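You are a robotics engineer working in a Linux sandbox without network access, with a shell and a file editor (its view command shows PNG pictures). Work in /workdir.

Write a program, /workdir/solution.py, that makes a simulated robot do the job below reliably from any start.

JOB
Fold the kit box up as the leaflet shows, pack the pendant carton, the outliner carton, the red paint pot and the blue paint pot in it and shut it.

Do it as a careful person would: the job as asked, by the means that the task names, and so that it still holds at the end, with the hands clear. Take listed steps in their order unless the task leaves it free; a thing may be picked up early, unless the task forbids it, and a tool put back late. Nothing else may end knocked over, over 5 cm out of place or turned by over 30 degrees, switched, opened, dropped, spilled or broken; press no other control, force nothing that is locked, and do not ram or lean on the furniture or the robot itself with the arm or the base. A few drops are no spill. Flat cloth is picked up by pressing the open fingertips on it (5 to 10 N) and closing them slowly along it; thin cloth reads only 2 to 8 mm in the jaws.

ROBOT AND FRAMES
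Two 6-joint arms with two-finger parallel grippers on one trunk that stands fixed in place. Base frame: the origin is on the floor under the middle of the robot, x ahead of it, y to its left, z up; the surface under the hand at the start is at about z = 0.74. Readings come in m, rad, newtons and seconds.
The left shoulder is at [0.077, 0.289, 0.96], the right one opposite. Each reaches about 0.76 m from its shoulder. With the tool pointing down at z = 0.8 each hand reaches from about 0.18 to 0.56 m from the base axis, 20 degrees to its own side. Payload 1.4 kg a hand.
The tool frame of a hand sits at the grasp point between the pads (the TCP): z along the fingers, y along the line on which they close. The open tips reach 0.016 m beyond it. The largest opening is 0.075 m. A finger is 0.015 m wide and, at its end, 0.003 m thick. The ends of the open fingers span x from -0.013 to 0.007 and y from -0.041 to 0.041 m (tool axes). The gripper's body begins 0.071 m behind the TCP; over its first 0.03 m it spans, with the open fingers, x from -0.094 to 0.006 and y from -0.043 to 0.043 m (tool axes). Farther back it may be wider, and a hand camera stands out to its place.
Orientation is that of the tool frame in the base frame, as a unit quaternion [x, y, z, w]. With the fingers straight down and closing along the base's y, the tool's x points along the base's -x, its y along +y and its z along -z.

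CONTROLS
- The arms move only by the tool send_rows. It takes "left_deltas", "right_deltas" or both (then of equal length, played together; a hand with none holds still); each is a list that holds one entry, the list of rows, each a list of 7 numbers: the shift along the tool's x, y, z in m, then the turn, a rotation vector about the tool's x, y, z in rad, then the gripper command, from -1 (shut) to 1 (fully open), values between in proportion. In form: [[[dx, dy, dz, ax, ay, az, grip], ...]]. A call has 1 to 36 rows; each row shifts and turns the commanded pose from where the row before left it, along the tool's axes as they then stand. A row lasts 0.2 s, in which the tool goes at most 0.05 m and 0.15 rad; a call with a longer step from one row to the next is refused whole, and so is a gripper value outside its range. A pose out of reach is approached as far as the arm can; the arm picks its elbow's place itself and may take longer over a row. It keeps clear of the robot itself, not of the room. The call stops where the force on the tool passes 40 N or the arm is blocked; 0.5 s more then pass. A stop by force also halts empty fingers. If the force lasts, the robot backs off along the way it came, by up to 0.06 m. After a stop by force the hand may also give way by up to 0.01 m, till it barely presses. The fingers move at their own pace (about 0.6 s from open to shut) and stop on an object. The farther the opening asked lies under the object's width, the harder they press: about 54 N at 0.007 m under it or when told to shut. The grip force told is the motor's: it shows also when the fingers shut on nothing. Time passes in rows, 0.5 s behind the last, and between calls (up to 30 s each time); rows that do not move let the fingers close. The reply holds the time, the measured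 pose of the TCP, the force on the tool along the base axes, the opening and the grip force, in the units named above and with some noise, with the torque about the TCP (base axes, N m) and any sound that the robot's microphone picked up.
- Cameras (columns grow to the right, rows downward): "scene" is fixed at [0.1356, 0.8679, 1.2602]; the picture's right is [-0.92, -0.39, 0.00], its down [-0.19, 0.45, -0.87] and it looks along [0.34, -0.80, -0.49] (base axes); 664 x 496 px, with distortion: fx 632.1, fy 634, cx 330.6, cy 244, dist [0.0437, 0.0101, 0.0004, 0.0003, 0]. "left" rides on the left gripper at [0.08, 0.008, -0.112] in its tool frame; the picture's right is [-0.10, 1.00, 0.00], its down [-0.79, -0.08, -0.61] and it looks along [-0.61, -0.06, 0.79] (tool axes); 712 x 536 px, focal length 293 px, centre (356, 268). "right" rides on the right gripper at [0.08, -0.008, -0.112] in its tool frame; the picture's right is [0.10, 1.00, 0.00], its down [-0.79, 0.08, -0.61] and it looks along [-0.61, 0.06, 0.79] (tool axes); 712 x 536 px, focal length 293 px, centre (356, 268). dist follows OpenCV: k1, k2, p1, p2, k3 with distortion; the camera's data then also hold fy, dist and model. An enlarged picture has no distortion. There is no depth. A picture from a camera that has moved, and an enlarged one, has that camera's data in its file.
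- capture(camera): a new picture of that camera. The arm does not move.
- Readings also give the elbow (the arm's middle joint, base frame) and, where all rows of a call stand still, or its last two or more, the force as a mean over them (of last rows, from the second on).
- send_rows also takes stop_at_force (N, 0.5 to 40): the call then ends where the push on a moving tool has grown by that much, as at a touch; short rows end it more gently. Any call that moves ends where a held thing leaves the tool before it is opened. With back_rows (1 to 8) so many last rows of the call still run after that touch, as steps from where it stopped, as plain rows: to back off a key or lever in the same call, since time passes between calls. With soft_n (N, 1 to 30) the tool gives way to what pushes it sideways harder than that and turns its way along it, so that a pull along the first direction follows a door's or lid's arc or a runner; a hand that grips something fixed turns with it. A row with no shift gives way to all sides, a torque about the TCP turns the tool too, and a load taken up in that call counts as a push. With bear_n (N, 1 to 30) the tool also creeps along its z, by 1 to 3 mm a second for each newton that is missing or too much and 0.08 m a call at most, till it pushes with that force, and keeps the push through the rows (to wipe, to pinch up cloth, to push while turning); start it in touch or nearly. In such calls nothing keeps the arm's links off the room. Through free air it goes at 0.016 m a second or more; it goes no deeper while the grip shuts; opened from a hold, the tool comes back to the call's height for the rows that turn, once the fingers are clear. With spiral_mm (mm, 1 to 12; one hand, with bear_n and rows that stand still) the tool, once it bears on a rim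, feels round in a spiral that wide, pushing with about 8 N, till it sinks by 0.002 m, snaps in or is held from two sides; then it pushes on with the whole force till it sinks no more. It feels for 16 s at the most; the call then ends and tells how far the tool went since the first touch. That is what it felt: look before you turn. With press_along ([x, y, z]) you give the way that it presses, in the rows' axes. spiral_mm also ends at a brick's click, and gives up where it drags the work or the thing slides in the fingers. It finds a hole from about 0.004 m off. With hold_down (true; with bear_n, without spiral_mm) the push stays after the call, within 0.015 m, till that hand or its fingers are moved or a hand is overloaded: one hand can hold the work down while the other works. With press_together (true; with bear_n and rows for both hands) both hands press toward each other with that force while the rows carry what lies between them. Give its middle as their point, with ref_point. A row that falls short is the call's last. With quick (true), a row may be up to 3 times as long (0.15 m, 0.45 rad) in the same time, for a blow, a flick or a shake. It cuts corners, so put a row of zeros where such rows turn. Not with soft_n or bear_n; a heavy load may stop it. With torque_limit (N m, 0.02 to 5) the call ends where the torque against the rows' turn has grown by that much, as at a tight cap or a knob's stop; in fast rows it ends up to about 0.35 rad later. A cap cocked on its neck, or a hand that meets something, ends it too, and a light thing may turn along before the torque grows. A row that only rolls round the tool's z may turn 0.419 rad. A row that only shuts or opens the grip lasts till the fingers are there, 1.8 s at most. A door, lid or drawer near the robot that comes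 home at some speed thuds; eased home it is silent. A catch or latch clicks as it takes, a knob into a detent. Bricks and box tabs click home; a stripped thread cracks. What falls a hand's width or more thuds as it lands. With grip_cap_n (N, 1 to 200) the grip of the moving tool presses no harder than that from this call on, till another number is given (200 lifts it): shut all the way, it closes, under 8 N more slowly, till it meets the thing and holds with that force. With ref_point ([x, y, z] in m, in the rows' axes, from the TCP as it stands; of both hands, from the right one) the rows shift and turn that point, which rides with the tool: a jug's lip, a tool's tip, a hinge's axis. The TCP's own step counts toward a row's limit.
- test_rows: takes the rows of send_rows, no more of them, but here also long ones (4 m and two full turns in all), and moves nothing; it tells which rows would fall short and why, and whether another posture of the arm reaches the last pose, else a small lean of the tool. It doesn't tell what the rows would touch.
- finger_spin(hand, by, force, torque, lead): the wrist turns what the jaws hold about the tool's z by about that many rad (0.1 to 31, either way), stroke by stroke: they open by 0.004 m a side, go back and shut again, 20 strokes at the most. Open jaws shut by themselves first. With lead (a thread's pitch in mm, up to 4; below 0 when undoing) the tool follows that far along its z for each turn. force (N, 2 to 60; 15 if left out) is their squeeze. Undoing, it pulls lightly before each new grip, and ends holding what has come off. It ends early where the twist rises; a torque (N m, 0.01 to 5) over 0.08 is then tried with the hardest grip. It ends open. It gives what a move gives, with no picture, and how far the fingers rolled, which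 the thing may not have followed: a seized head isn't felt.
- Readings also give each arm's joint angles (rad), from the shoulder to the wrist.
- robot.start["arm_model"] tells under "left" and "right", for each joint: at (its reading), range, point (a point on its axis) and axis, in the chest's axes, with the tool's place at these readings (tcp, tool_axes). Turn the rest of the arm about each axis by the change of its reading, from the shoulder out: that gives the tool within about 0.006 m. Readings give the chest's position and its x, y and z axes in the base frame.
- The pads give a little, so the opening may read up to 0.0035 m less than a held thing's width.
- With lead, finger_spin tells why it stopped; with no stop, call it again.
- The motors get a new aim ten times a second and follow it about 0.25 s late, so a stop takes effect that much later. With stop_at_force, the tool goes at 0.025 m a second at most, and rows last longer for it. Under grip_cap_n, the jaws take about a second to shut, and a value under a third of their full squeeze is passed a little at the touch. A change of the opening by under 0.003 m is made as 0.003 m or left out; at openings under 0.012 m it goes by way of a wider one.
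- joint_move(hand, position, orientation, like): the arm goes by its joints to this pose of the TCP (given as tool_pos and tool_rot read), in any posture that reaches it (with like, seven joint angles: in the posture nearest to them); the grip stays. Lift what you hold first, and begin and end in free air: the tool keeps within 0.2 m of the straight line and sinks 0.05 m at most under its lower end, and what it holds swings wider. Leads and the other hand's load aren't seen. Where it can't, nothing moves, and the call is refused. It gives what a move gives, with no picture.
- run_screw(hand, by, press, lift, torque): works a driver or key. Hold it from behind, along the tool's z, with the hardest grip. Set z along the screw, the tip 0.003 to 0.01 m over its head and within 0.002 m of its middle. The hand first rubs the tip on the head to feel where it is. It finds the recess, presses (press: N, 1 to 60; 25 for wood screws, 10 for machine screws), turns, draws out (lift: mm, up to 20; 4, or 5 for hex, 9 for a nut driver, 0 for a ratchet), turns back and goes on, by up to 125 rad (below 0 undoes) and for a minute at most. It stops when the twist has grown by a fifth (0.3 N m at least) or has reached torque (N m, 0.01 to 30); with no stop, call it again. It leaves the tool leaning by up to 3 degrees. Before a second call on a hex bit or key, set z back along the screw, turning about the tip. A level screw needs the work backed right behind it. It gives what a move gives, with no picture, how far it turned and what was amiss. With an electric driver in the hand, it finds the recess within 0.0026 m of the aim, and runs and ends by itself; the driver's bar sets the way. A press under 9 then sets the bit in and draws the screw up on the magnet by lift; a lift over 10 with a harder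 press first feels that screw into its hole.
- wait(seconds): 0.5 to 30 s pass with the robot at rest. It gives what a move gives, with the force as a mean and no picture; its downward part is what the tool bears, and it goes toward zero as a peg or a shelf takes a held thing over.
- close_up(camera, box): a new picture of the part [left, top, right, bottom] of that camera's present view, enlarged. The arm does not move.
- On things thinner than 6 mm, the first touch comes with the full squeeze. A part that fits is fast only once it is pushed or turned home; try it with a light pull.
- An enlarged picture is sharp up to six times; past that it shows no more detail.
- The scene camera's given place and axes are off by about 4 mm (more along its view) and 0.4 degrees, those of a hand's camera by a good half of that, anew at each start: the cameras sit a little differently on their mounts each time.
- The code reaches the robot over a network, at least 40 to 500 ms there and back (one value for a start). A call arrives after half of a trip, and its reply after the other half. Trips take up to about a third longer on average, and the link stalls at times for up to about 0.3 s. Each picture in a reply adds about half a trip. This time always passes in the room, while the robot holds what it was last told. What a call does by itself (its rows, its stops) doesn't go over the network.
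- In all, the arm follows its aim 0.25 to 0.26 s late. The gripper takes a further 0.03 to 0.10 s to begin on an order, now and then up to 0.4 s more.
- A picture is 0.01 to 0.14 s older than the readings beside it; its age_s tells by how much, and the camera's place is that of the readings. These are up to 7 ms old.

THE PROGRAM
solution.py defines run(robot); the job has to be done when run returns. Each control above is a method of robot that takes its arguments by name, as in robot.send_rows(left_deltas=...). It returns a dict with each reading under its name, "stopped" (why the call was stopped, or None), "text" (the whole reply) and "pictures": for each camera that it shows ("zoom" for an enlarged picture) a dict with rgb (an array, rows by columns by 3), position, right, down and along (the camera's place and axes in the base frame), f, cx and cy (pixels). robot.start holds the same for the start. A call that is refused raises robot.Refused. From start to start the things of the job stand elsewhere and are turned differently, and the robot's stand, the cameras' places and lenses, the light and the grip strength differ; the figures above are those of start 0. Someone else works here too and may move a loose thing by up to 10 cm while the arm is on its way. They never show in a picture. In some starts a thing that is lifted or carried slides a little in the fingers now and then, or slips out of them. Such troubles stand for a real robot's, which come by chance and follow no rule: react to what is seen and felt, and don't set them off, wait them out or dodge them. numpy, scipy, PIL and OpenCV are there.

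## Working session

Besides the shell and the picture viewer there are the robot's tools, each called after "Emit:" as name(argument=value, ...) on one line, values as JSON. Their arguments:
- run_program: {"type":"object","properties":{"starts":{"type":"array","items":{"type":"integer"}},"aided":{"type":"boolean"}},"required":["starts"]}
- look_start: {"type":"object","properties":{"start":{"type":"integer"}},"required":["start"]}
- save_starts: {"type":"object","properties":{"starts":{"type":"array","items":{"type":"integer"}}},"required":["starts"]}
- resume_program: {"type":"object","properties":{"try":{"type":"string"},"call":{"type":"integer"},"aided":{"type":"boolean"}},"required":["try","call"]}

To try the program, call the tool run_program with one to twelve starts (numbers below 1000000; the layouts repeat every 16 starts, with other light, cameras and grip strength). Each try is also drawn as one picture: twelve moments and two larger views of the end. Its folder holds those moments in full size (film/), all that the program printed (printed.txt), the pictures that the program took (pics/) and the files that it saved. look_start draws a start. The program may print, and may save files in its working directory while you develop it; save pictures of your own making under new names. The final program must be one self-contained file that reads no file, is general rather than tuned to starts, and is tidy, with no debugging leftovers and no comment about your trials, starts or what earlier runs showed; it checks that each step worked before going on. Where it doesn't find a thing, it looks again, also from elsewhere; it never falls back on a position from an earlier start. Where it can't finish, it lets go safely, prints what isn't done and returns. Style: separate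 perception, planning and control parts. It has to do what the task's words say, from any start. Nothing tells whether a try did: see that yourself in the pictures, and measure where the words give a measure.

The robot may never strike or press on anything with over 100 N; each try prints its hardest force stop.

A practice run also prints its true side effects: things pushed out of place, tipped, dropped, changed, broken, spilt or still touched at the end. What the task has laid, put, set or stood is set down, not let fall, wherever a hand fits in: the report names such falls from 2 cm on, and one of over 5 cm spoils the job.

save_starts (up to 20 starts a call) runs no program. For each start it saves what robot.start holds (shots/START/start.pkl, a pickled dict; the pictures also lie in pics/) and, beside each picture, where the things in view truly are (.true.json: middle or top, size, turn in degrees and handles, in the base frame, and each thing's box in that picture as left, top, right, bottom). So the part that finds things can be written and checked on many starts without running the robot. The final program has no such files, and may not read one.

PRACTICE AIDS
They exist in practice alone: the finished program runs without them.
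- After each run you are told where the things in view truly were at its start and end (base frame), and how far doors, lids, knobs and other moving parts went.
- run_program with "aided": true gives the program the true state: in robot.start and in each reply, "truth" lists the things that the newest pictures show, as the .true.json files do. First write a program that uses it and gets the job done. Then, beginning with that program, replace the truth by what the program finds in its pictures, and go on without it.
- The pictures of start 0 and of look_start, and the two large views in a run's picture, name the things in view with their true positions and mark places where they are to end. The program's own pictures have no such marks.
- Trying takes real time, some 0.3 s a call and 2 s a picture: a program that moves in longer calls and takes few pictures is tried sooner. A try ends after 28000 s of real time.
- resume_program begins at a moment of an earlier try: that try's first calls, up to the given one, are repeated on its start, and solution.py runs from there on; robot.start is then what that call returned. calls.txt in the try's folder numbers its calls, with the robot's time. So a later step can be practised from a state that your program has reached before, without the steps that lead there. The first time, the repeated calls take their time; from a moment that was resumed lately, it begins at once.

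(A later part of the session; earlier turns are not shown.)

```bash
cd /workdir && ls && wc -l src/*.py && cat mk.sh && cat t/ed.py && cat src/f_job.py
```

```text
bak
dev
dry.py
lg.sh
mk.sh
mont.py
ortho.py
pics
runs
shots
sim.py
solution.py
src
start0
t
v.sh
    93 src/a_geometry.py
   374 src/b_models.py
   522 src/c_perception.py
   748 src/d_planning.py
   709 src/e_control.py
   251 src/f_job.py
  2697 total
#!/bin/bash
# mk.sh 'python overrides' [run task] : build a dev solution.py; with run+task, embed that state for resume_program
cd /workdir; cat src/[a-f]_*.py dev/aid.py > solution.py
python3 - "$2" "$3" >> solution.py <<'E'
import sys,pickle,base64,glob
if sys.argv[1]:
    d=glob.glob(f'/workdir/runs/{sys.argv[1]}*')[0];D=pickle.load(open(d+'/data.pkl','rb'));k=[k for k in D['marks'] if sys.argv[2] in k][0];S={**D['marks'][k],'start':D['start']}
    print("STATE=__import__('pickle').loads(__import__('base64').b64decode(%r))"%base64.b64encode(pickle.dumps(S)))
    print('resume',d.split('/')[-1],k,'call',S['n'],file=sys.stderr)
E
echo "$1" >> solution.py; python3 -c "import ast;ast.parse(open('solution.py').read())"
def sub(f,a,b):
    s=open(f).read();assert s.count(a)==1,(f,a,s.count(a));open(f,'w').write(s.replace(a,b))
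def between(f,a,b,new):
    s=open(f).read();i=s.index(a);j=s.index(b,i) if b else len(s);open(f,'w').write(s[:i]+new+s[j:])
B,C,D,E,F=('/workdir/src/'+n for n in('b_models.py','c_perception.py','d_planning.py','e_control.py','f_job.py'))
AID='/workdir/dev/aid.py'


# ======================================================================================
# The job
# ======================================================================================

FOLDING_PLACE, ROLLING_PLACE, SHUTTING_PLACE = (372, 40, 0), (372, 125, 14), (372, 15, 0)  # x, y and yaw of the box
FAR_WING_PLACE, NEAR_WING_PLACE = (395, 0, 22), (388, 25, -9)
PLACES = FOLDING_PLACE, ROLLING_PLACE, FAR_WING_PLACE, NEAR_WING_PLACE, SHUTTING_PLACE


@dataclass
class Step:
    """A fold: how it is planned and done, and how far it has come."""
    what: str
    place: tuple  # where the box lies best for it
    plan: callable  # of the room
    do: callable  # of the plan; gives the angles that creases should have afterward
    creases: tuple  # those that may end at any angle
    wanted: float  # angle of the first of them that needs no further attempt
    least: float  # angle with which the job goes on after several attempts
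    good: float = 0.45  # score of a plan that is good enough


class Job:
    NEAR = 14.0  # the box is not moved by less

    def __init__(self, robot):
        self.rig = Rig(robot)
        self.room, self.arms = self.rig.room, self.rig.arms

    def take_stock(self):
        rig, room, views = self.rig, self.room, []
        for _ in range(2):
            views += rig.survey()
            if rig.find_box(views):
                room.table = find_table(views)
                room.leaflet = room.table and find_leaflet(views, room.table)
            if room.leaflet and all([rig.find_item(views, item.name) for item in ITEMS]):
                break
        else:
            raise Trouble("blank, table, leaflet and items were not all found")
        for hand in list(rig.hands.values())[::-1]:
            rig.calibrate(hand)

    # --- Making room

    def move_item(self, name, plan_of, done):
        """Carries an item as planned till it is where it should be. One that cannot be taken is drawn away first."""
        rig, room = self.rig, self.room
        for _ in range(8):
            item = room.items[name]
            if done(item):
                return
            carry = plan_of(item)
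            pull = None if carry.score > 0 else plan_pull(self.arms, room, rig.parked_spheres(), item)
            try:
                if pull is None:
                    Carrying(rig, carry).run()
                elif pull.score > 0:
                    pull_item(rig, pull, item)
                else:
                    raise Trouble(f"no hand can get at the {name}")
            except Trouble as trouble:
                room.attempt += 1
                self.recover(trouble, 12)
                self.look_over(room.box)
                self.search(name)
        raise Trouble(f"the {name} could not be put where it belongs")

    def search(self, name):
        """Looks for an item all over the table and in the box, and then closely at what seems to be it."""
        rig, wrong = self.rig, []
        views = rig.survey() + [rig.view_from_above(self.room.box.origin)]
        while len(wrong) < 3 and rig.find_item(views, name, wrong):
            wrong.append(self.room.items[name])
            with suppress(Trouble):
                return rig.check_item(rig.view_from_above(wrong[-1].origin), wrong[-1])
        raise Trouble(f"the {name} is nowhere to be seen")

    def in_the_way(self, item, boxes, gap):
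        return min(item.distance(box.cloud() * (1, 1, 0) + (TABLE + 10) * Z).min() for box in boxes) < gap

    def clearing(self, boxes, item):
        return plan_clearing(self.arms, self.room, self.rig.parked_spheres(), item, boxes)

    def set_aside(self, item, boxes, gap):
        later = [next(stations(self.room, *place), self.room.box) for place in PLACES]
        self.move_item(item.name, partial(self.clearing, boxes + later), lambda item: not self.in_the_way(item, boxes, gap))

    def move_box(self, target):
        for _ in range(6):
            if self.room.box.apart(target) < self.NEAR:
                return
            stage, _ = plan_stage(self.arms, replace(self.room, items={}), target)
            way = swept(self.room.box, stage)
            for item in list(self.room.items.values()):
                if item.origin[2] == TABLE and self.in_the_way(item, way[2:], 14):
                    self.set_aside(item, way, 14)
            stage, plan = plan_stage(self.arms, self.room, target)
            slide_box(self.rig, plan)
            self.look_over(stage)

    def better_station(self, step, enough):
        """A place at which the box would lie better for a step, unless its plan has enough of a score already."""
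        room = self.room
        bare = replace(room, items={name: item for name, item in room.items.items() if item.origin[2] > TABLE})
        best, target = step.plan(bare).score, None
        if best < enough and max(room.box.angles["side+"], room.box.angles["side-"]) > 50:
            for station in itertools.islice(stations(room, *step.place), 40):
                score = step.plan(replace(bare, box=station)).score if station.apart(room.box) > self.NEAR else -np.inf
                if score > best + 0.05:
                    best, target = score, station
                if best >= step.good + 0.05:
                    break
        return target

    def arrange(self, step):
        """A plan for a step, after the box and the items were moved if they had to be."""
        room = self.room
        for enough in (step.good, step.good - 0.2, 0.1):
            target = self.better_station(step, enough)
            if target is None:
                break
            self.move_box(target)
        plan = step.plan(room)
        for gap in (30, 60, 90):
            for item in list(room.items.values()):
                if (item.origin[2] == TABLE and plan.score < step.good and self.in_the_way(item, [room.box], gap)
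                        and step.plan(replace(room, items={})).score > plan.score + 0.1):
                    self.set_aside(item, [room.box], gap)
                    plan = step.plan(room)
        if plan.score < 0:
            raise Trouble("the hands cannot get at the box")
        return plan

    # --- Folding

    def recover(self, trouble, play=MAX_OPENING):
        print("Trying again:", trouble)
        self.room.caution += 8 * ("would meet" in str(trouble))
        self.rig.withdraw(play)

    def look_over(self, expected, loose=()):
        for _ in range(3):
            try:
                return self.rig.inspect(expected, loose)
            except Trouble as trouble:
                self.recover(trouble)
        raise Trouble("the box is not to be seen as it should be")

    def carry_out(self, step):
        room = self.room
        for attempt in range(8):
            room.attempt = attempt
            try:
                expected = step.do(self.arrange(step))
            except Trouble as trouble:
                self.recover(trouble)
                expected = {}
            self.look_over(room.box.folded(expected), step.creases[:1] if expected is LATCHED else step.creases)
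            if room.box.angles[step.creases[0]] >= np.interp(attempt, (0, 4), (step.wanted, step.least)):
                return
        raise Trouble(f"{step.what} did not work")

    def levering(self, fold, place, wanted=None):
        """The steps that lift a panel off the table and, if an angle is wanted, push it far past square."""
        rig, name = self.rig, fold.name

        def plan_of(room):
            return plan_lever(self.arms, room, fold, rig.parked_spheres())

        steps = [Step(f"lifting the {name}", place, plan_of, lambda plan: {name: Levering(rig, plan).lift(37)}, (name,), 35, 30, 0.7)]
        if wanted:
            steps.append(Step(f"folding the {name}", place, plan_of, lambda plan: {name: Levering(rig, plan).push_over()},
                              (name,), wanted, wanted - 6, 0.7))
        return steps

    def pushing(self, what, place, plan_of, expected, wanted, least):
        def push(plan):
            Pushing(self.rig, plan).run()
            return expected

        return Step(what, place, lambda room: plan_of(self.arms, room), push, tuple(expected), wanted, least)

    def folding_steps(self):
        sides = [self.levering(Fold(name, 53, (0, -25, 25, -50, 50), 14, 27, 135, 7, 13), FOLDING_PLACE, 79) for name in ("side+", "side-")]
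        steps = sum(sorted(sides, key=lambda steps: -steps[0].plan(replace(self.room, items={})).score), [])
        steps += self.levering(Fold("inner", 49.7, (0, -12, 12), 4, 18, 95), FOLDING_PLACE)
        for name in ("back ear+", "back ear-", "front ear+", "front ear-"):
            steps.append(self.pushing(f"folding the {name}", FOLDING_PLACE, partial(plan_ear, name=name), {name: 90}, 86 if name[0] == "b" else 80, 70))
        steps.append(self.pushing("raising the front wall", ROLLING_PLACE, plan_raise, {"front": 44, "inner": 52}, 33, 25))
        steps.append(Step("latching the front wall", ROLLING_PLACE, lambda room: plan_latch(self.arms, room),
                          lambda plan: Latching(self.rig, plan).run(), ("front", "inner"), 84, 84))
        for name, place in zip(("wing-", "wing+") if self.room.box.lid_right else ("wing+", "wing-"), (FAR_WING_PLACE, NEAR_WING_PLACE)):
            steps += self.levering(Fold(name, 45, (230, 215, 245), 20, 34, 156, 7), place, 86)
        steps += self.levering(Fold("flap", 43, (0, -15, 15), 20, 30, 113, 0), SHUTTING_PLACE, 60)
        steps.append(self.pushing("raising the lid", SHUTTING_PLACE, plan_lift_lid, {"back": 36, "lid": 0}, 24, 15))
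        return steps

    def shutting_step(self):
        def shut(plan):
            shut_lid(self.rig, plan)
            return dict.fromkeys(LID_PARTS, 90)

        return Step("shutting the lid", SHUTTING_PLACE, lambda room: plan_shut(self.arms, room), shut, ("lid", "back"), 85, 83)

    # --- Packing

    def place_for_packing(self):
        for _ in range(3):
            try:
                self.move_box(next(stations(self.room, *SHUTTING_PLACE), self.room.box))
                return self.arrange(self.shutting_step())
            except Trouble as trouble:
                self.recover(trouble)
                self.look_over(self.room.box)

    def pack(self, name):
        def plan_of(item):
            plan = plan_packing(self.arms, self.room, self.rig.parked_spheres(), item)
            return plan if plan.score > 0 else self.clearing([self.room.box], item)

        self.move_item(name, plan_of, lambda item: leeway(self.room.box, item) > -1)

    def tasks(self):
        """What is to be done, in order: pairs of words and an action."""
        tasks = [(step.what, partial(self.carry_out, step)) for step in self.folding_steps()]
        tasks.append(("placing the box", self.place_for_packing))
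        tasks += [(f"packing the {item.name}", partial(self.pack, item.name)) for item in ITEMS]
        return tasks + [("shutting the lid", partial(self.carry_out, self.shutting_step()))]


def run(robot):
    job, left = Job(robot), ["everything"]
    try:
        job.take_stock()
        tasks = job.tasks()
        for number, (_, action) in enumerate(tasks):
            left = [what for what, _ in tasks[number:]]
            job.room.attempt, job.room.caution = 0, 0.0
            action()
        print("The box is folded, packed and shut.")
    except Trouble as trouble:
        print(f"Stopped: {trouble}. Not done: {', '.join(left)}.")
    try:
        job.rig.withdraw()
        for hand in job.rig.hands.values():
            job.rig.park(hand)
    except Trouble as trouble:
        print(f"The hands could not be parked: {trouble}.")
```

```bash
cd /workdir && cat src/e_control.py | head -520
```

```text
# ======================================================================================
# Control
# ======================================================================================

class Link:
    """Calls the robot and keeps its latest readings."""

    def __init__(self, robot):
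        self.robot, self.readings, self.clicks = robot, dict(robot.start), 0

    def call(self, control, **arguments):
        try:
            reply = getattr(self.robot, control)(**arguments)
        except self.robot.Refused as refusal:
            raise Trouble(f"the robot refused {control}: {refusal}") from refusal
        self.readings.update(reply)
        self.clicks += reply.get("heard", "").count("click")
        return reply


class Hand:
    """Moves one arm. The joints are soft, so friction and the wanted force are added to the commands."""

    def __init__(self, link, name):
        self.link, self.name, self.arm = link, name, Arm(name, link.robot.start)
        self.aim = self.command = self.arm.start_joints
        self.heading, self.trim, self.force = np.zeros(6), np.zeros(6), np.zeros(3)
        self.tip, self.grip = TIP, self.opening
        self.sag = vec(0, 0.003, 0.004, 0, 0, 0)  # refined after each swing through free air
        self.adrift = False  # after a stop, the robot's commanded pose is known only roughly

    @property
    def q(self):
        return np.array(self.link.readings[self.name + "_joint angles"])[MOVING_JOINTS]

    @property
    def opening(self):
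        return self.link.readings[self.name + "_opening"] * 1e3

    @property
    def squeeze(self):
        return self.link.readings[self.name + "_gripper_force"]

    def where(self, tip=None):
        """Measured place of a point of the tool."""
        q = self.q - GIVE * self.arm.torques(self.q, self.force, self.tip)
        p, R = self.arm.true_pose(q)
        return p + R @ (self.tip if tip is None else tip)

    def aimed(self):
        p, R = self.arm.true_pose(self.aim)
        return p + R @ self.tip, R

    def lag(self):
        """How far the joints are behind their commands, beyond what friction and weight explain."""
        return self.command - self.q + self.sag - self.arm.dead_band(self.q) * self.heading

    def pushing(self):
        """The force that the tip exerts, from how far the joints lag."""
        torque = STIFFNESS * self.lag()
        levers = np.stack([self.arm.torques(self.q, axis, self.tip) for axis in (X, Y, Z)], 1)
        weight = 1 / (STIFFNESS * DEAD_BAND)
        return np.linalg.lstsq(levers * weight[:, None], torque * weight, rcond=None)[0]

    def correct(self, most):
        """Adds to the next commands what the joints fall short by, up to a pushing force of most."""
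        wanted = self.aim + GIVE * self.arm.torques(self.aim, self.force, self.tip)
        self.trim = self.trim + 0.6 * (wanted - self.q)
        self.trim *= most / max(np.linalg.norm(self.pushing()), most)

    def spheres(self):
        return np.column_stack(self.arm.spheres(self.q, self.opening))

    def move(self, *goals, grip_cap=None):
        """Goes straight from goal to goal."""
        (p, R), tip, grip, force, rows = self.aimed(), self.tip, self.grip, self.force, []
        for goal in goals:
            end_tip = tip if goal.tip is None else goal.tip
            end_R = R if goal.R is None else goal.R
            end_p = p + R @ (end_tip - tip) if goal.p is None else goal.p
            grip = grip if goal.grip is None else goal.grip
            swing = log_rot(R.T @ end_R)
            shift = np.linalg.norm(end_p - end_R @ end_tip - p + R @ tip)
            count = max(shift / goal.speed, np.linalg.norm(swing) / min(0.11, goal.speed / 100),
                        np.linalg.norm(goal.force - force) / 4, 1)
            share = np.linspace(0, 1, int(np.ceil(count - 1e-3)) + 1)[1:, None]
            turns, tips = R @ exp_rot(share * swing), tip + share * (end_tip - tip)
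            aims = self.arm.true_joints(p + share * (end_p - p) - apply(turns, tips), turns)
            rows += zip(aims, tips, force + share * (goal.force - force), [grip] * len(aims))
            p, R, tip, force = end_p, end_R, end_tip, goal.force
        self.play(rows, grip_cap)

    def regain(self):
        """Tells the robot its commanded pose outright, as rows only shift it."""
        q = np.clip(self.q, self.arm.limits[0] + 0.03, self.arm.limits[1] - 0.03)
        p, R = self.arm.pose(q)
        with suppress(Trouble):
            self.link.call("joint_move", hand=self.name, position=(p / 1e3).tolist(),
                           orientation=Rotation.from_matrix(R).as_quat().tolist(), like=np.insert(q, 2, 0).tolist())
            self.aim, self.command, self.heading, self.adrift = q, q, np.zeros(6), False

    def swing(self, route, grip):
        """Goes by the joints through free air."""
        if self.adrift:
            self.regain()
        rows, q, self.trim = [], self.aim, np.zeros(6)
        for end in route:
            for share in np.linspace(0, 1, int(np.abs(end - q).max() / 0.08) + 2)[1:]:
                rows.append((q + share * (end - q), self.tip, np.zeros(3), grip))
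            q = end
        self.play(rows)
        self.sag = self.sag - 0.2 * np.clip(self.lag(), -0.015, 0.015)

    def play(self, rows, grip_cap=None):
        """A row holds the joints' aim, the point of the tool that presses, its force, and the opening."""
        states, sources, aim, command, heading = [], [], self.aim, self.command, self.heading
        for number, (next_aim, tip, force, grip) in enumerate(rows + rows[-1:]):
            if self.arm.margin(next_aim) < min(self.arm.margin(self.aim), 0) - 0.06:
                raise Trouble(f"the {self.name} hand cannot reach where it has to go")
            heading = np.clip(heading + (next_aim - aim) / 0.002, -1, 1)
            torque = self.arm.torques(next_aim, force, tip)
            target = (next_aim + self.trim - self.sag + self.arm.dead_band(next_aim) * heading
                      + torque * (1 / STIFFNESS + GIVE))
            target = np.clip(target, self.arm.limits[0] + 0.01, self.arm.limits[1] - 0.01)
            p, R = self.arm.pose(np.array([command, target]))
            parts = int(max(np.linalg.norm(p[1] - p[0]) / 46, np.linalg.norm(log_rot(R[0].T @ R[1])) / 0.14)) + 1
            states += [(command + (target - command) * (k + 1) / parts, next_aim, heading, tip, force, grip)
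                       for k in range(parts)]
            sources += [min(number, len(rows) - 1)] * parts
            aim, command = next_aim, target
        for first in range(0, len(states), 36):
            interrupted = self.send(states[first:first + 36], grip_cap)
            if interrupted is not None:
                return self.play(rows[sources[first + interrupted]:], grip_cap)

    def send(self, states, grip_cap):
        """Gives the row at which the call ended because the jaws lost their load, if it did."""
        p, R = self.arm.pose(np.array([self.command] + [state[0] for state in states]))
        grips = np.clip([2 * state[-1] / MAX_OPENING - 1 for state in states], -1, 1)
        back = transposed(R[:-1])
        rows = np.column_stack([apply(back, np.diff(p, axis=0)) / 1e3, log_rot(back @ R[1:]), grips])
        options = {} if grip_cap is None else {"grip_cap_n": grip_cap}
        reply = self.link.call("send_rows", **{self.name + "_deltas": [rows.tolist()]}, **options)
        hitch = reply["stopped"] or next((text for key, text in reply.items() if "out of reach" in key), "")
        number = re.search(r"row (\d+)", hitch)
        row = min(int(number[1]), len(states)) - 1 if number else len(states) - 1
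        self.command, self.aim, self.heading, self.tip, self.force, self.grip = states[row]
        if reply["stopped"]:
            self.command = self.aim = self.q
            self.heading, self.force = np.zeros(6), np.zeros(3)
        self.adrift = self.adrift or bool(hitch)
        if "left the tool" in hitch:
            return row
        if hitch:
            self.trim = np.zeros(6)
            raise Trouble(f"the {self.name} arm did not get through: {hitch}")

    def wait(self, seconds):
        self.link.call("wait", seconds=seconds)

    def settle(self, p):
        """Corrects the aim till the tip is over p."""
        for _ in range(3):
            miss = (p - self.where()) * (1, 1, 0)
            if np.linalg.norm(miss) < 1.5:
                break
            self.move(Goal(self.aimed()[0] + 0.8 * miss))

    def lower_to(self, p, above, beyond):
        """Comes down on p from straight above, and aims somewhat beyond it."""
        self.move(Goal(p + above * Z))
        self.settle(p)
        self.move(Goal(vec(*self.aimed()[0][:2], p[2] - beyond), speed=4))

    def touch_down(self, p, force):
        """Sets the tip on the surface at p and presses. Returns where it stands."""
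        self.lower_to(p, 9, 6)
        foot = self.where()
        self.move(Goal(foot, force=-force * Z))
        return foot


class Rig:
    """Both hands, and what they know of the room."""

    PARKING = block_points((250, 290), (330, 280), (930, 1000))
    SURVEY = [(vec(330, 110, 1000), -90, -8, 0), (vec(420, 180, 1050), -10, -25, 0),  # of the left hand
              (vec(370, 310, 1050), 40, -18, -18), (vec(320, 290, 1000), 55, -8, 0)]

    def __init__(self, robot):
        self.link, self.room = Link(robot), Room()
        self.hands = {name: Hand(self.link, name) for name in HANDS}
        self.arms = {name: hand.arm for name, hand in self.hands.items()}
        self.tracker = Tracker(self.arms)

    def other(self, hand):
        return self.hands[HANDS[hand.name == "left"]]

    # --- Moving through free air

    def parking(self, hand):
        """Joint angles at which a hand is out of the way."""
        p = self.PARKING * (1, -hand.arm.mirror[1], 1)
        R = np.array([DOWN] * len(p))
        score = ease(hand.arm, self.room, p, R, TIP, 0, working=False, room_for=25.0)
        return hand.arm.true_joints(p - R @ TIP, R)[np.argmax(score - 0.02 * np.arange(len(p)))]

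    def parked_spheres(self):
        """For each hand, where the other one is when it is parked."""
        return {name: np.column_stack(self.other(hand).arm.spheres(self.parking(self.other(hand)), 0))
                for name, hand in self.hands.items()}

    def swing(self, hand, q, grip, margin=30.0):
        if np.abs(q - hand.aim).max() > 0.03 or grip != hand.grip:
            self.tracker.forget_posture(hand.name)
            hand.swing(plan_route(hand.arm, self.room, hand.aim, q, max(grip, hand.opening), margin,
                                  others=self.other(hand).spheres()), grip)

    def park(self, hand):
        self.swing(hand, self.parking(hand), 0)

    def travel(self, hand, goal, margin=30.0):
        hand.tip = goal.tip
        self.swing(hand, hand.arm.true_joints(goal.p - goal.R @ goal.tip, goal.R), goal.grip, margin)

    def make_way(self, hand, spheres):
        """Parks the other hand unless it is well clear of the spheres that a hand will sweep."""
        other = self.other(hand).spheres()
        if (sphere_distance(other[:, :3], spheres) - other[:, 3]).min() < 60:
            self.park(self.other(hand))

    def lift_off(self, hand):
        """Stops pressing and draws a hand back along its fingers, tilting them if the arm needs that."""
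        foot, hand.trim = hand.where(), np.zeros(6)
        tilts = sorted(block_points(*[(0, -10, 10, -20, 20, -35, 35)] * 2, (0,)), key=np.linalg.norm)
        turns = exp_rot(np.radians(tilts)) @ hand.aimed()[1]
        ends = foot - 85 * turns[..., 2]
        free = ease(hand.arm, self.room, ends, turns, hand.tip, hand.opening, others=self.other(hand).spheres())
        best = np.argmax(np.where(turns[:, 2, 2] < -0.5, np.minimum(free, 0.4), -99))
        hand.move(Goal(foot + 3 * Z), Goal(ends[best], turns[best], speed=15))

    def withdraw(self, play=MAX_OPENING):
        """Both hands let go of whatever they touch."""
        waiting = [hand for hand in sorted(self.hands.values(), key=lambda hand: np.linalg.norm(hand.force))
                   if self.room.clearance(*hand.arm.spheres(hand.q, hand.opening), working=False) < 15]
        for hand in waiting * 3:
            if hand in waiting:
                hand.trim = np.zeros(6)
                with suppress(Trouble):
                    hand.move(Goal(hand.where(), grip=min(hand.opening + play, MAX_OPENING) if hand.opening > 2 else 0), *[Goal()] * 3)
                    self.lift_off(hand)
                    waiting.remove(hand)

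    # --- Looking

    def view(self, hand, obstacles=()):
        picture, other = self.link.call("capture", camera=hand.name)["pictures"][hand.name], self.other(hand)
        return View(hand.arm, hand.opening, picture, [*obstacles, *hulls_of_arm(other.arm, other.q, other.opening)])

    def take_in(self, view, radius=24):
        share = self.tracker.see(view, radius)
        self.room.box = self.tracker.box()
        return share

    def confirm(self, views, loose=()):
        """How many of the views show the box as it is thought to be, but for creases that may have any angle."""
        if loose:
            self.tracker.scan(views, loose)
        return sum((self.take_in(view, 45) or 0) >= Tracker.ENOUGH for view in views)

    def expect(self, box, shift, swivel):
        self.tracker.expect(box, shift, swivel)
        self.room.box = self.tracker.box()

    def survey(self):
        """Views that cover the table."""
        views = []
        for hand in self.hands.values():
            side = -hand.arm.mirror[1]
            self.park(self.other(hand))
            for p, yaw, lean_x, lean_y in self.SURVEY:
                self.travel(hand, Goal(p * (1, side, 1), tool_turn(side * yaw, lean_x, side * lean_y), 0 * X, 0.0))
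                views.append(self.view(hand))
        return views

    def view_of(self, target, cost, hands=HANDS, opening=0.0):
        name, q = plan_view({name: self.arms[name] for name in hands}, self.room, target, opening, self.parked_spheres(), cost)
        hand = self.hands[name]
        self.make_way(hand, np.vstack([np.column_stack(hand.arm.spheres(each, opening)) for each in np.linspace(hand.aim, q, 4)]))
        self.swing(hand, q, opening)
        return self.view(hand)

    def best_view(self, target, wanted, earlier=(), hands=HANDS, opening=0.0):
        """A view from a new place that tells about the wanted parts of the tracker's state."""
        def cost(name, q):
            eye = self.arms[name].camera_pose(q)[0]
            return (20 * sum(np.linalg.norm(eye - view.camera().eye) < 100 for view in earlier)
                    + self.tracker.foresee(name, q, free[name], wanted))

        free = {name: free_pixels(Camera(arm.lens, arm.lens_turn, arm.focal, arm.centre), hand_hulls(opening))
                for name, arm in self.arms.items()}
        return self.view_of(target, cost, hands, opening)

    def view_from_above(self, target):
        return self.view_of(target, lambda name, q: np.linalg.norm((self.arms[name].camera_pose(q)[0] - target)[:2]))

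    def find_box(self, views):
        box = locate_box(views, self.tracker.box())
        if box is not None:
            self.expect(box, 15, 4)
        return box is not None and self.confirm(views) >= 2

    def find_item(self, views, name, wrong=()):
        """Where the views show an item, apart from the other items and from the wrong places."""
        def possible(points):
            taken = [other.distance(points + 10 * Z) < 5 for other in (*room.items.values(), *wrong)]
            return (room.table.support(points) > -12) & (room.leaflet.distance(points) > 10) & ~np.any(taken, 0)

        room = self.room
        room.items.pop(name, None)
        item = find_item(views, next(item for item in ITEMS if item.name == name), possible)
        if item is not None:
            room.items[name] = replace(item, origin=item.origin + CARD * Z * (np.abs(room.box.local(item.origin)).max() < 75))
        return item is not None

    def check_item(self, view, item, doubt=15):
        measured = measure_item(view, item, doubt)
        if measured is None:
            raise Trouble(f"the {item.name} is not where it should be")
        self.room.items[item.name] = measured
        return measured

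    def calibrate(self, hand):
        """Measures an arm's errors against the flat blank."""
        views = []
        for y in (0, 120, -40):
            views.append(self.best_view(self.room.box.at(0, y, 0), Tracker.ERRORS[hand.name][Arm.LASTING], views, [hand.name], MAX_OPENING))
            self.take_in(views[-1], 45)
        self.tracker.see_fingertips(views)

    def sight(self, hand, was, point, obstacles=()):
        """Looks at the box from where a hand is about to touch it. Gives how far a point of it has moved."""
        self.expect(self.room.box, 2.0, 0.7)
        share = self.take_in(self.view(hand, obstacles))
        shift = self.room.box.at(*was.local(point)) - point
        if share is not None and share < 0.4 or np.linalg.norm(shift) > 15:
            raise Trouble("the box is not where it was")
        return shift

    def inspect(self, box, loose=()):
        """Measures the box after it was handled: it should be like this one, but loose creases may have any angle."""
        wanted = np.r_[Tracker.PLACE, self.tracker.angles(loose)]
        for attempt in range(2):
            if attempt:
                box = locate_box(self.survey(), box) or box
            self.expect(box, 10, 5)
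            target = np.mean([box.middle(name) for name in ("base", *loose, *loose)], 0)
            views = [self.best_view(target, wanted)]
            for _ in range(2):
                views.append(self.best_view(target, wanted, views))
                before = self.tracker.state, self.tracker.covariance
                if self.confirm(views, loose) >= 2:
                    return
                self.tracker.adopt(*before)
        raise Trouble("the box is not to be seen as it should be")


class Levering:
    """Folds a panel with one hand that is anchored on the parent panel. In each pass the jaws bite
    the panel's edge and the hand rolls; the crease keeps a part of that, and the next bite is deeper."""

    CLEAR = 2.5  # roll at which one finger stands on the card and the other is surely off the table
    FIRST_ROLL = 30.0  # the first bite is too shallow for more
    BITE, SQUEEZE, INWARD = 12.0, 8.5, 0.08
    DWELL, LONG_DWELL = 7.0, 18.0

    def __init__(self, rig, lever):
        self.rig, self.lever, self.hand = rig, lever, rig.hands[lever.hand]
        self.foot = None

    @property
    def angle(self):
        return self.rig.room.box.angles[self.lever.fold.name]

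    def goal(self, roll, opening, grip=None, pressing=1.0):
        return Goal(self.foot, self.lever.turn(roll), self.lever.tip(opening), opening if grip is None else grip,
                    -pressing * self.lever.press * (Z + self.INWARD * self.lever.out), speed=8)

    def arrive(self):
        rig, lever = self.rig, self.lever
        rig.park(rig.other(self.hand))
        rig.travel(self.hand, Goal(lever.foot + STANDOFF * Z, lever.turn(0), lever.tip(MAX_OPENING), MAX_OPENING))
        rig.sight(self.hand, rig.room.box, lever.foot)

    def land(self, roll, inset):
        lever = self.lever
        foot = lever.fold.foot(self.rig.room.box, lever.place, inset)
        opening = min(lever.fold.span(self.angle, inset) + Fold.SLACK + 2, MAX_OPENING)
        self.hand.move(Goal(foot + STANDOFF * Z, lever.turn(roll), lever.tip(opening), opening))
        self.foot = self.hand.touch_down(foot, lever.press)
        self.press(roll, opening)

    def press(self, roll, opening, grip=None, cap=None):
        self.foot = vec(*self.foot[:2], self.hand.where(self.lever.tip(self.hand.opening))[2])
        self.hand.move(self.goal(roll, opening, grip), grip_cap=cap)

    def leave(self, opening):
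        self.hand.move(self.goal(0, opening, pressing=0), Goal(self.foot + (STANDOFF + 25) * Z, speed=12))

    def probe(self, opening):
        """Rolls the free finger down till the table holds it back. Gives the roll at which it just touches."""
        anchor, least = self.lever.tip(opening), np.inf
        for roll in np.arange(1.2, -8, -0.8):
            self.press(roll, opening)
            behind = self.hand.where(anchor * (1, -1, 1))[2] - self.hand.where(anchor)[2] - opening * sind(roll)
            least = min(least, behind)
            if behind > least + 1.3:
                break
        return roll + np.degrees((behind - least - 0.5) / opening)

    def bite(self, roll, span, cap):
        """Closes the jaws slowly on the edge. A free finger that sticks on the table is eased."""
        for eased in (0, 0.5, 1.0):
            steps = np.arange(self.hand.opening - 3.2, span - 14, -3.2)
            self.hand.move(*(self.goal(roll + eased, max(grip, span - 2), grip) for grip in steps), grip_cap=cap)
            if self.hand.opening < span + 4:
                break

    def one_pass(self):
        """Gives the angle at which the panel should rest afterward."""
        hand, fold, angle = self.hand, self.lever.fold, self.angle
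        inset, flat = fold.inset(angle), angle < 8
        rolls = (7, min(self.FIRST_ROLL, self.lever.most)) if flat else np.linspace(0, self.lever.most, 4)[1:]
        self.land(self.CLEAR if flat else 0.0, inset)
        wide, cap, rolled = hand.opening, self.BITE if flat else self.SQUEEZE, 0.0
        self.bite(self.probe(wide) if flat else 0.0, fold.span(angle, inset), cap)
        for roll in rolls:
            if hand.squeeze > 2 or not flat:
                self.press(roll, hand.opening - 3, max(hand.opening - (17 if flat else 13), fold.narrowest(roll, inset) - 4), cap)
                rolled = roll
        if rolled > 10:
            hand.wait(self.DWELL)
            hand.move(self.goal(rolled, hand.opening + 6), self.goal(rolled * 0.6, wide), self.goal(0, wide))
            angle = max(angle, rest_angle(angle + rolled))
        self.leave(wide)
        return angle

    def lift(self, wanted):
        """Passes till the panel rests at the wanted angle. Gives the angle."""
        rig, name = self.rig, self.lever.fold.name
        self.arrive()
        for _ in range(5):
            before, after = self.angle, self.one_pass()
            rig.expect(rig.room.box.folded({name: after}), 4, 1.5)
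            if after == before < 8 or not rig.confirm([rig.view(self.hand)], [name]) or not before + 3 < self.angle < wanted:
                break
        return self.angle

    def push_over(self):
        """Closes the jaws on a panel that is half up, till the free fingertip has pushed it far past square."""
        fold, most = self.lever.fold, self.lever.most
        inset, last = fold.far_inset, fold.last
        narrow = (CARD / 2 * (1 + cosd(last)) + inset * sind(last)) / sind(last - most) - fold.spare
        self.arrive()
        span = fold.span(self.angle, inset)
        self.land(2, inset)
        for share in np.linspace(0, 1, 6):
            self.press(2 + share * (most - 2), span - 3 + share * (narrow - span + 3), cap=fold.squeeze)
        self.hand.wait(self.LONG_DWELL)
        self.hand.move(self.goal(most * 0.7, narrow + 14), self.goal(most * 0.3, inset + 16), self.goal(2, inset + 28))
        self.leave(inset + 28)
        return rest_angle(last)


class Pushing:
    """One hand follows a path against the card's spring while the other keeps the blank in place."""

    MOST = 11.0
    LEEWAY = 18.0  # how far the blank may slide

    def __init__(self, rig, plan):
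        self.rig, self.plan, self.box = rig, plan, rig.room.box
        self.hand = rig.hands[plan.hand]
        self.holder = rig.other(self.hand)
        self.foot, self.shift, self.first_shift = None, np.zeros(3), np.zeros(3)

    def hold_down(self):
        rig, hold = self.rig, replace(self.plan.holder, grip=0.0)
        over = replace(hold, p=hold.p + STANDOFF * Z)
        rig.make_way(self.holder, swept_spheres(self.holder.arm, [over, hold]))
        rig.travel(self.holder, over)
        self.shift = rig.sight(self.holder, self.box, hold.p)
        self.holder.touch_down(hold.p + self.shift, HOLD)
        self.foot = self.holder.where() - self.shift

    def stop_with(self, path):
        """Sets the other hand's fingertips beside a wall, so that the box cannot slide that way."""
        self.rig.travel(self.holder, path[0])
        self.shift = self.rig.sight(self.holder, self.box, path[-1].p)
        self.holder.move(*(replace(goal, p=goal.p + self.shift, speed=8) for goal in path[1:]))
        self.holder.settle(path[-1].p + self.shift)
        self.foot = self.holder.where() - self.shift

    def approach(self):
        first, second = self.plan.path[:2]
        self.rig.travel(self.hand, replace(first, p=first.p + self.shift))
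        self.shift = self.first_shift = self.rig.sight(self.hand, self.box, second.p)
        self.foot = self.holder.where() - self.shift

    def slid(self):
        """How far the blank has moved, taking the other hand along."""
        if self.foot is not None:
            self.shift = (self.holder.where() - self.foot) * (1, 1, 0)
            if np.linalg.norm(self.shift - self.first_shift) > self.LEEWAY:
                raise Trouble("the box slides instead of folding")
        return self.shift

    def step(self, goal):
```

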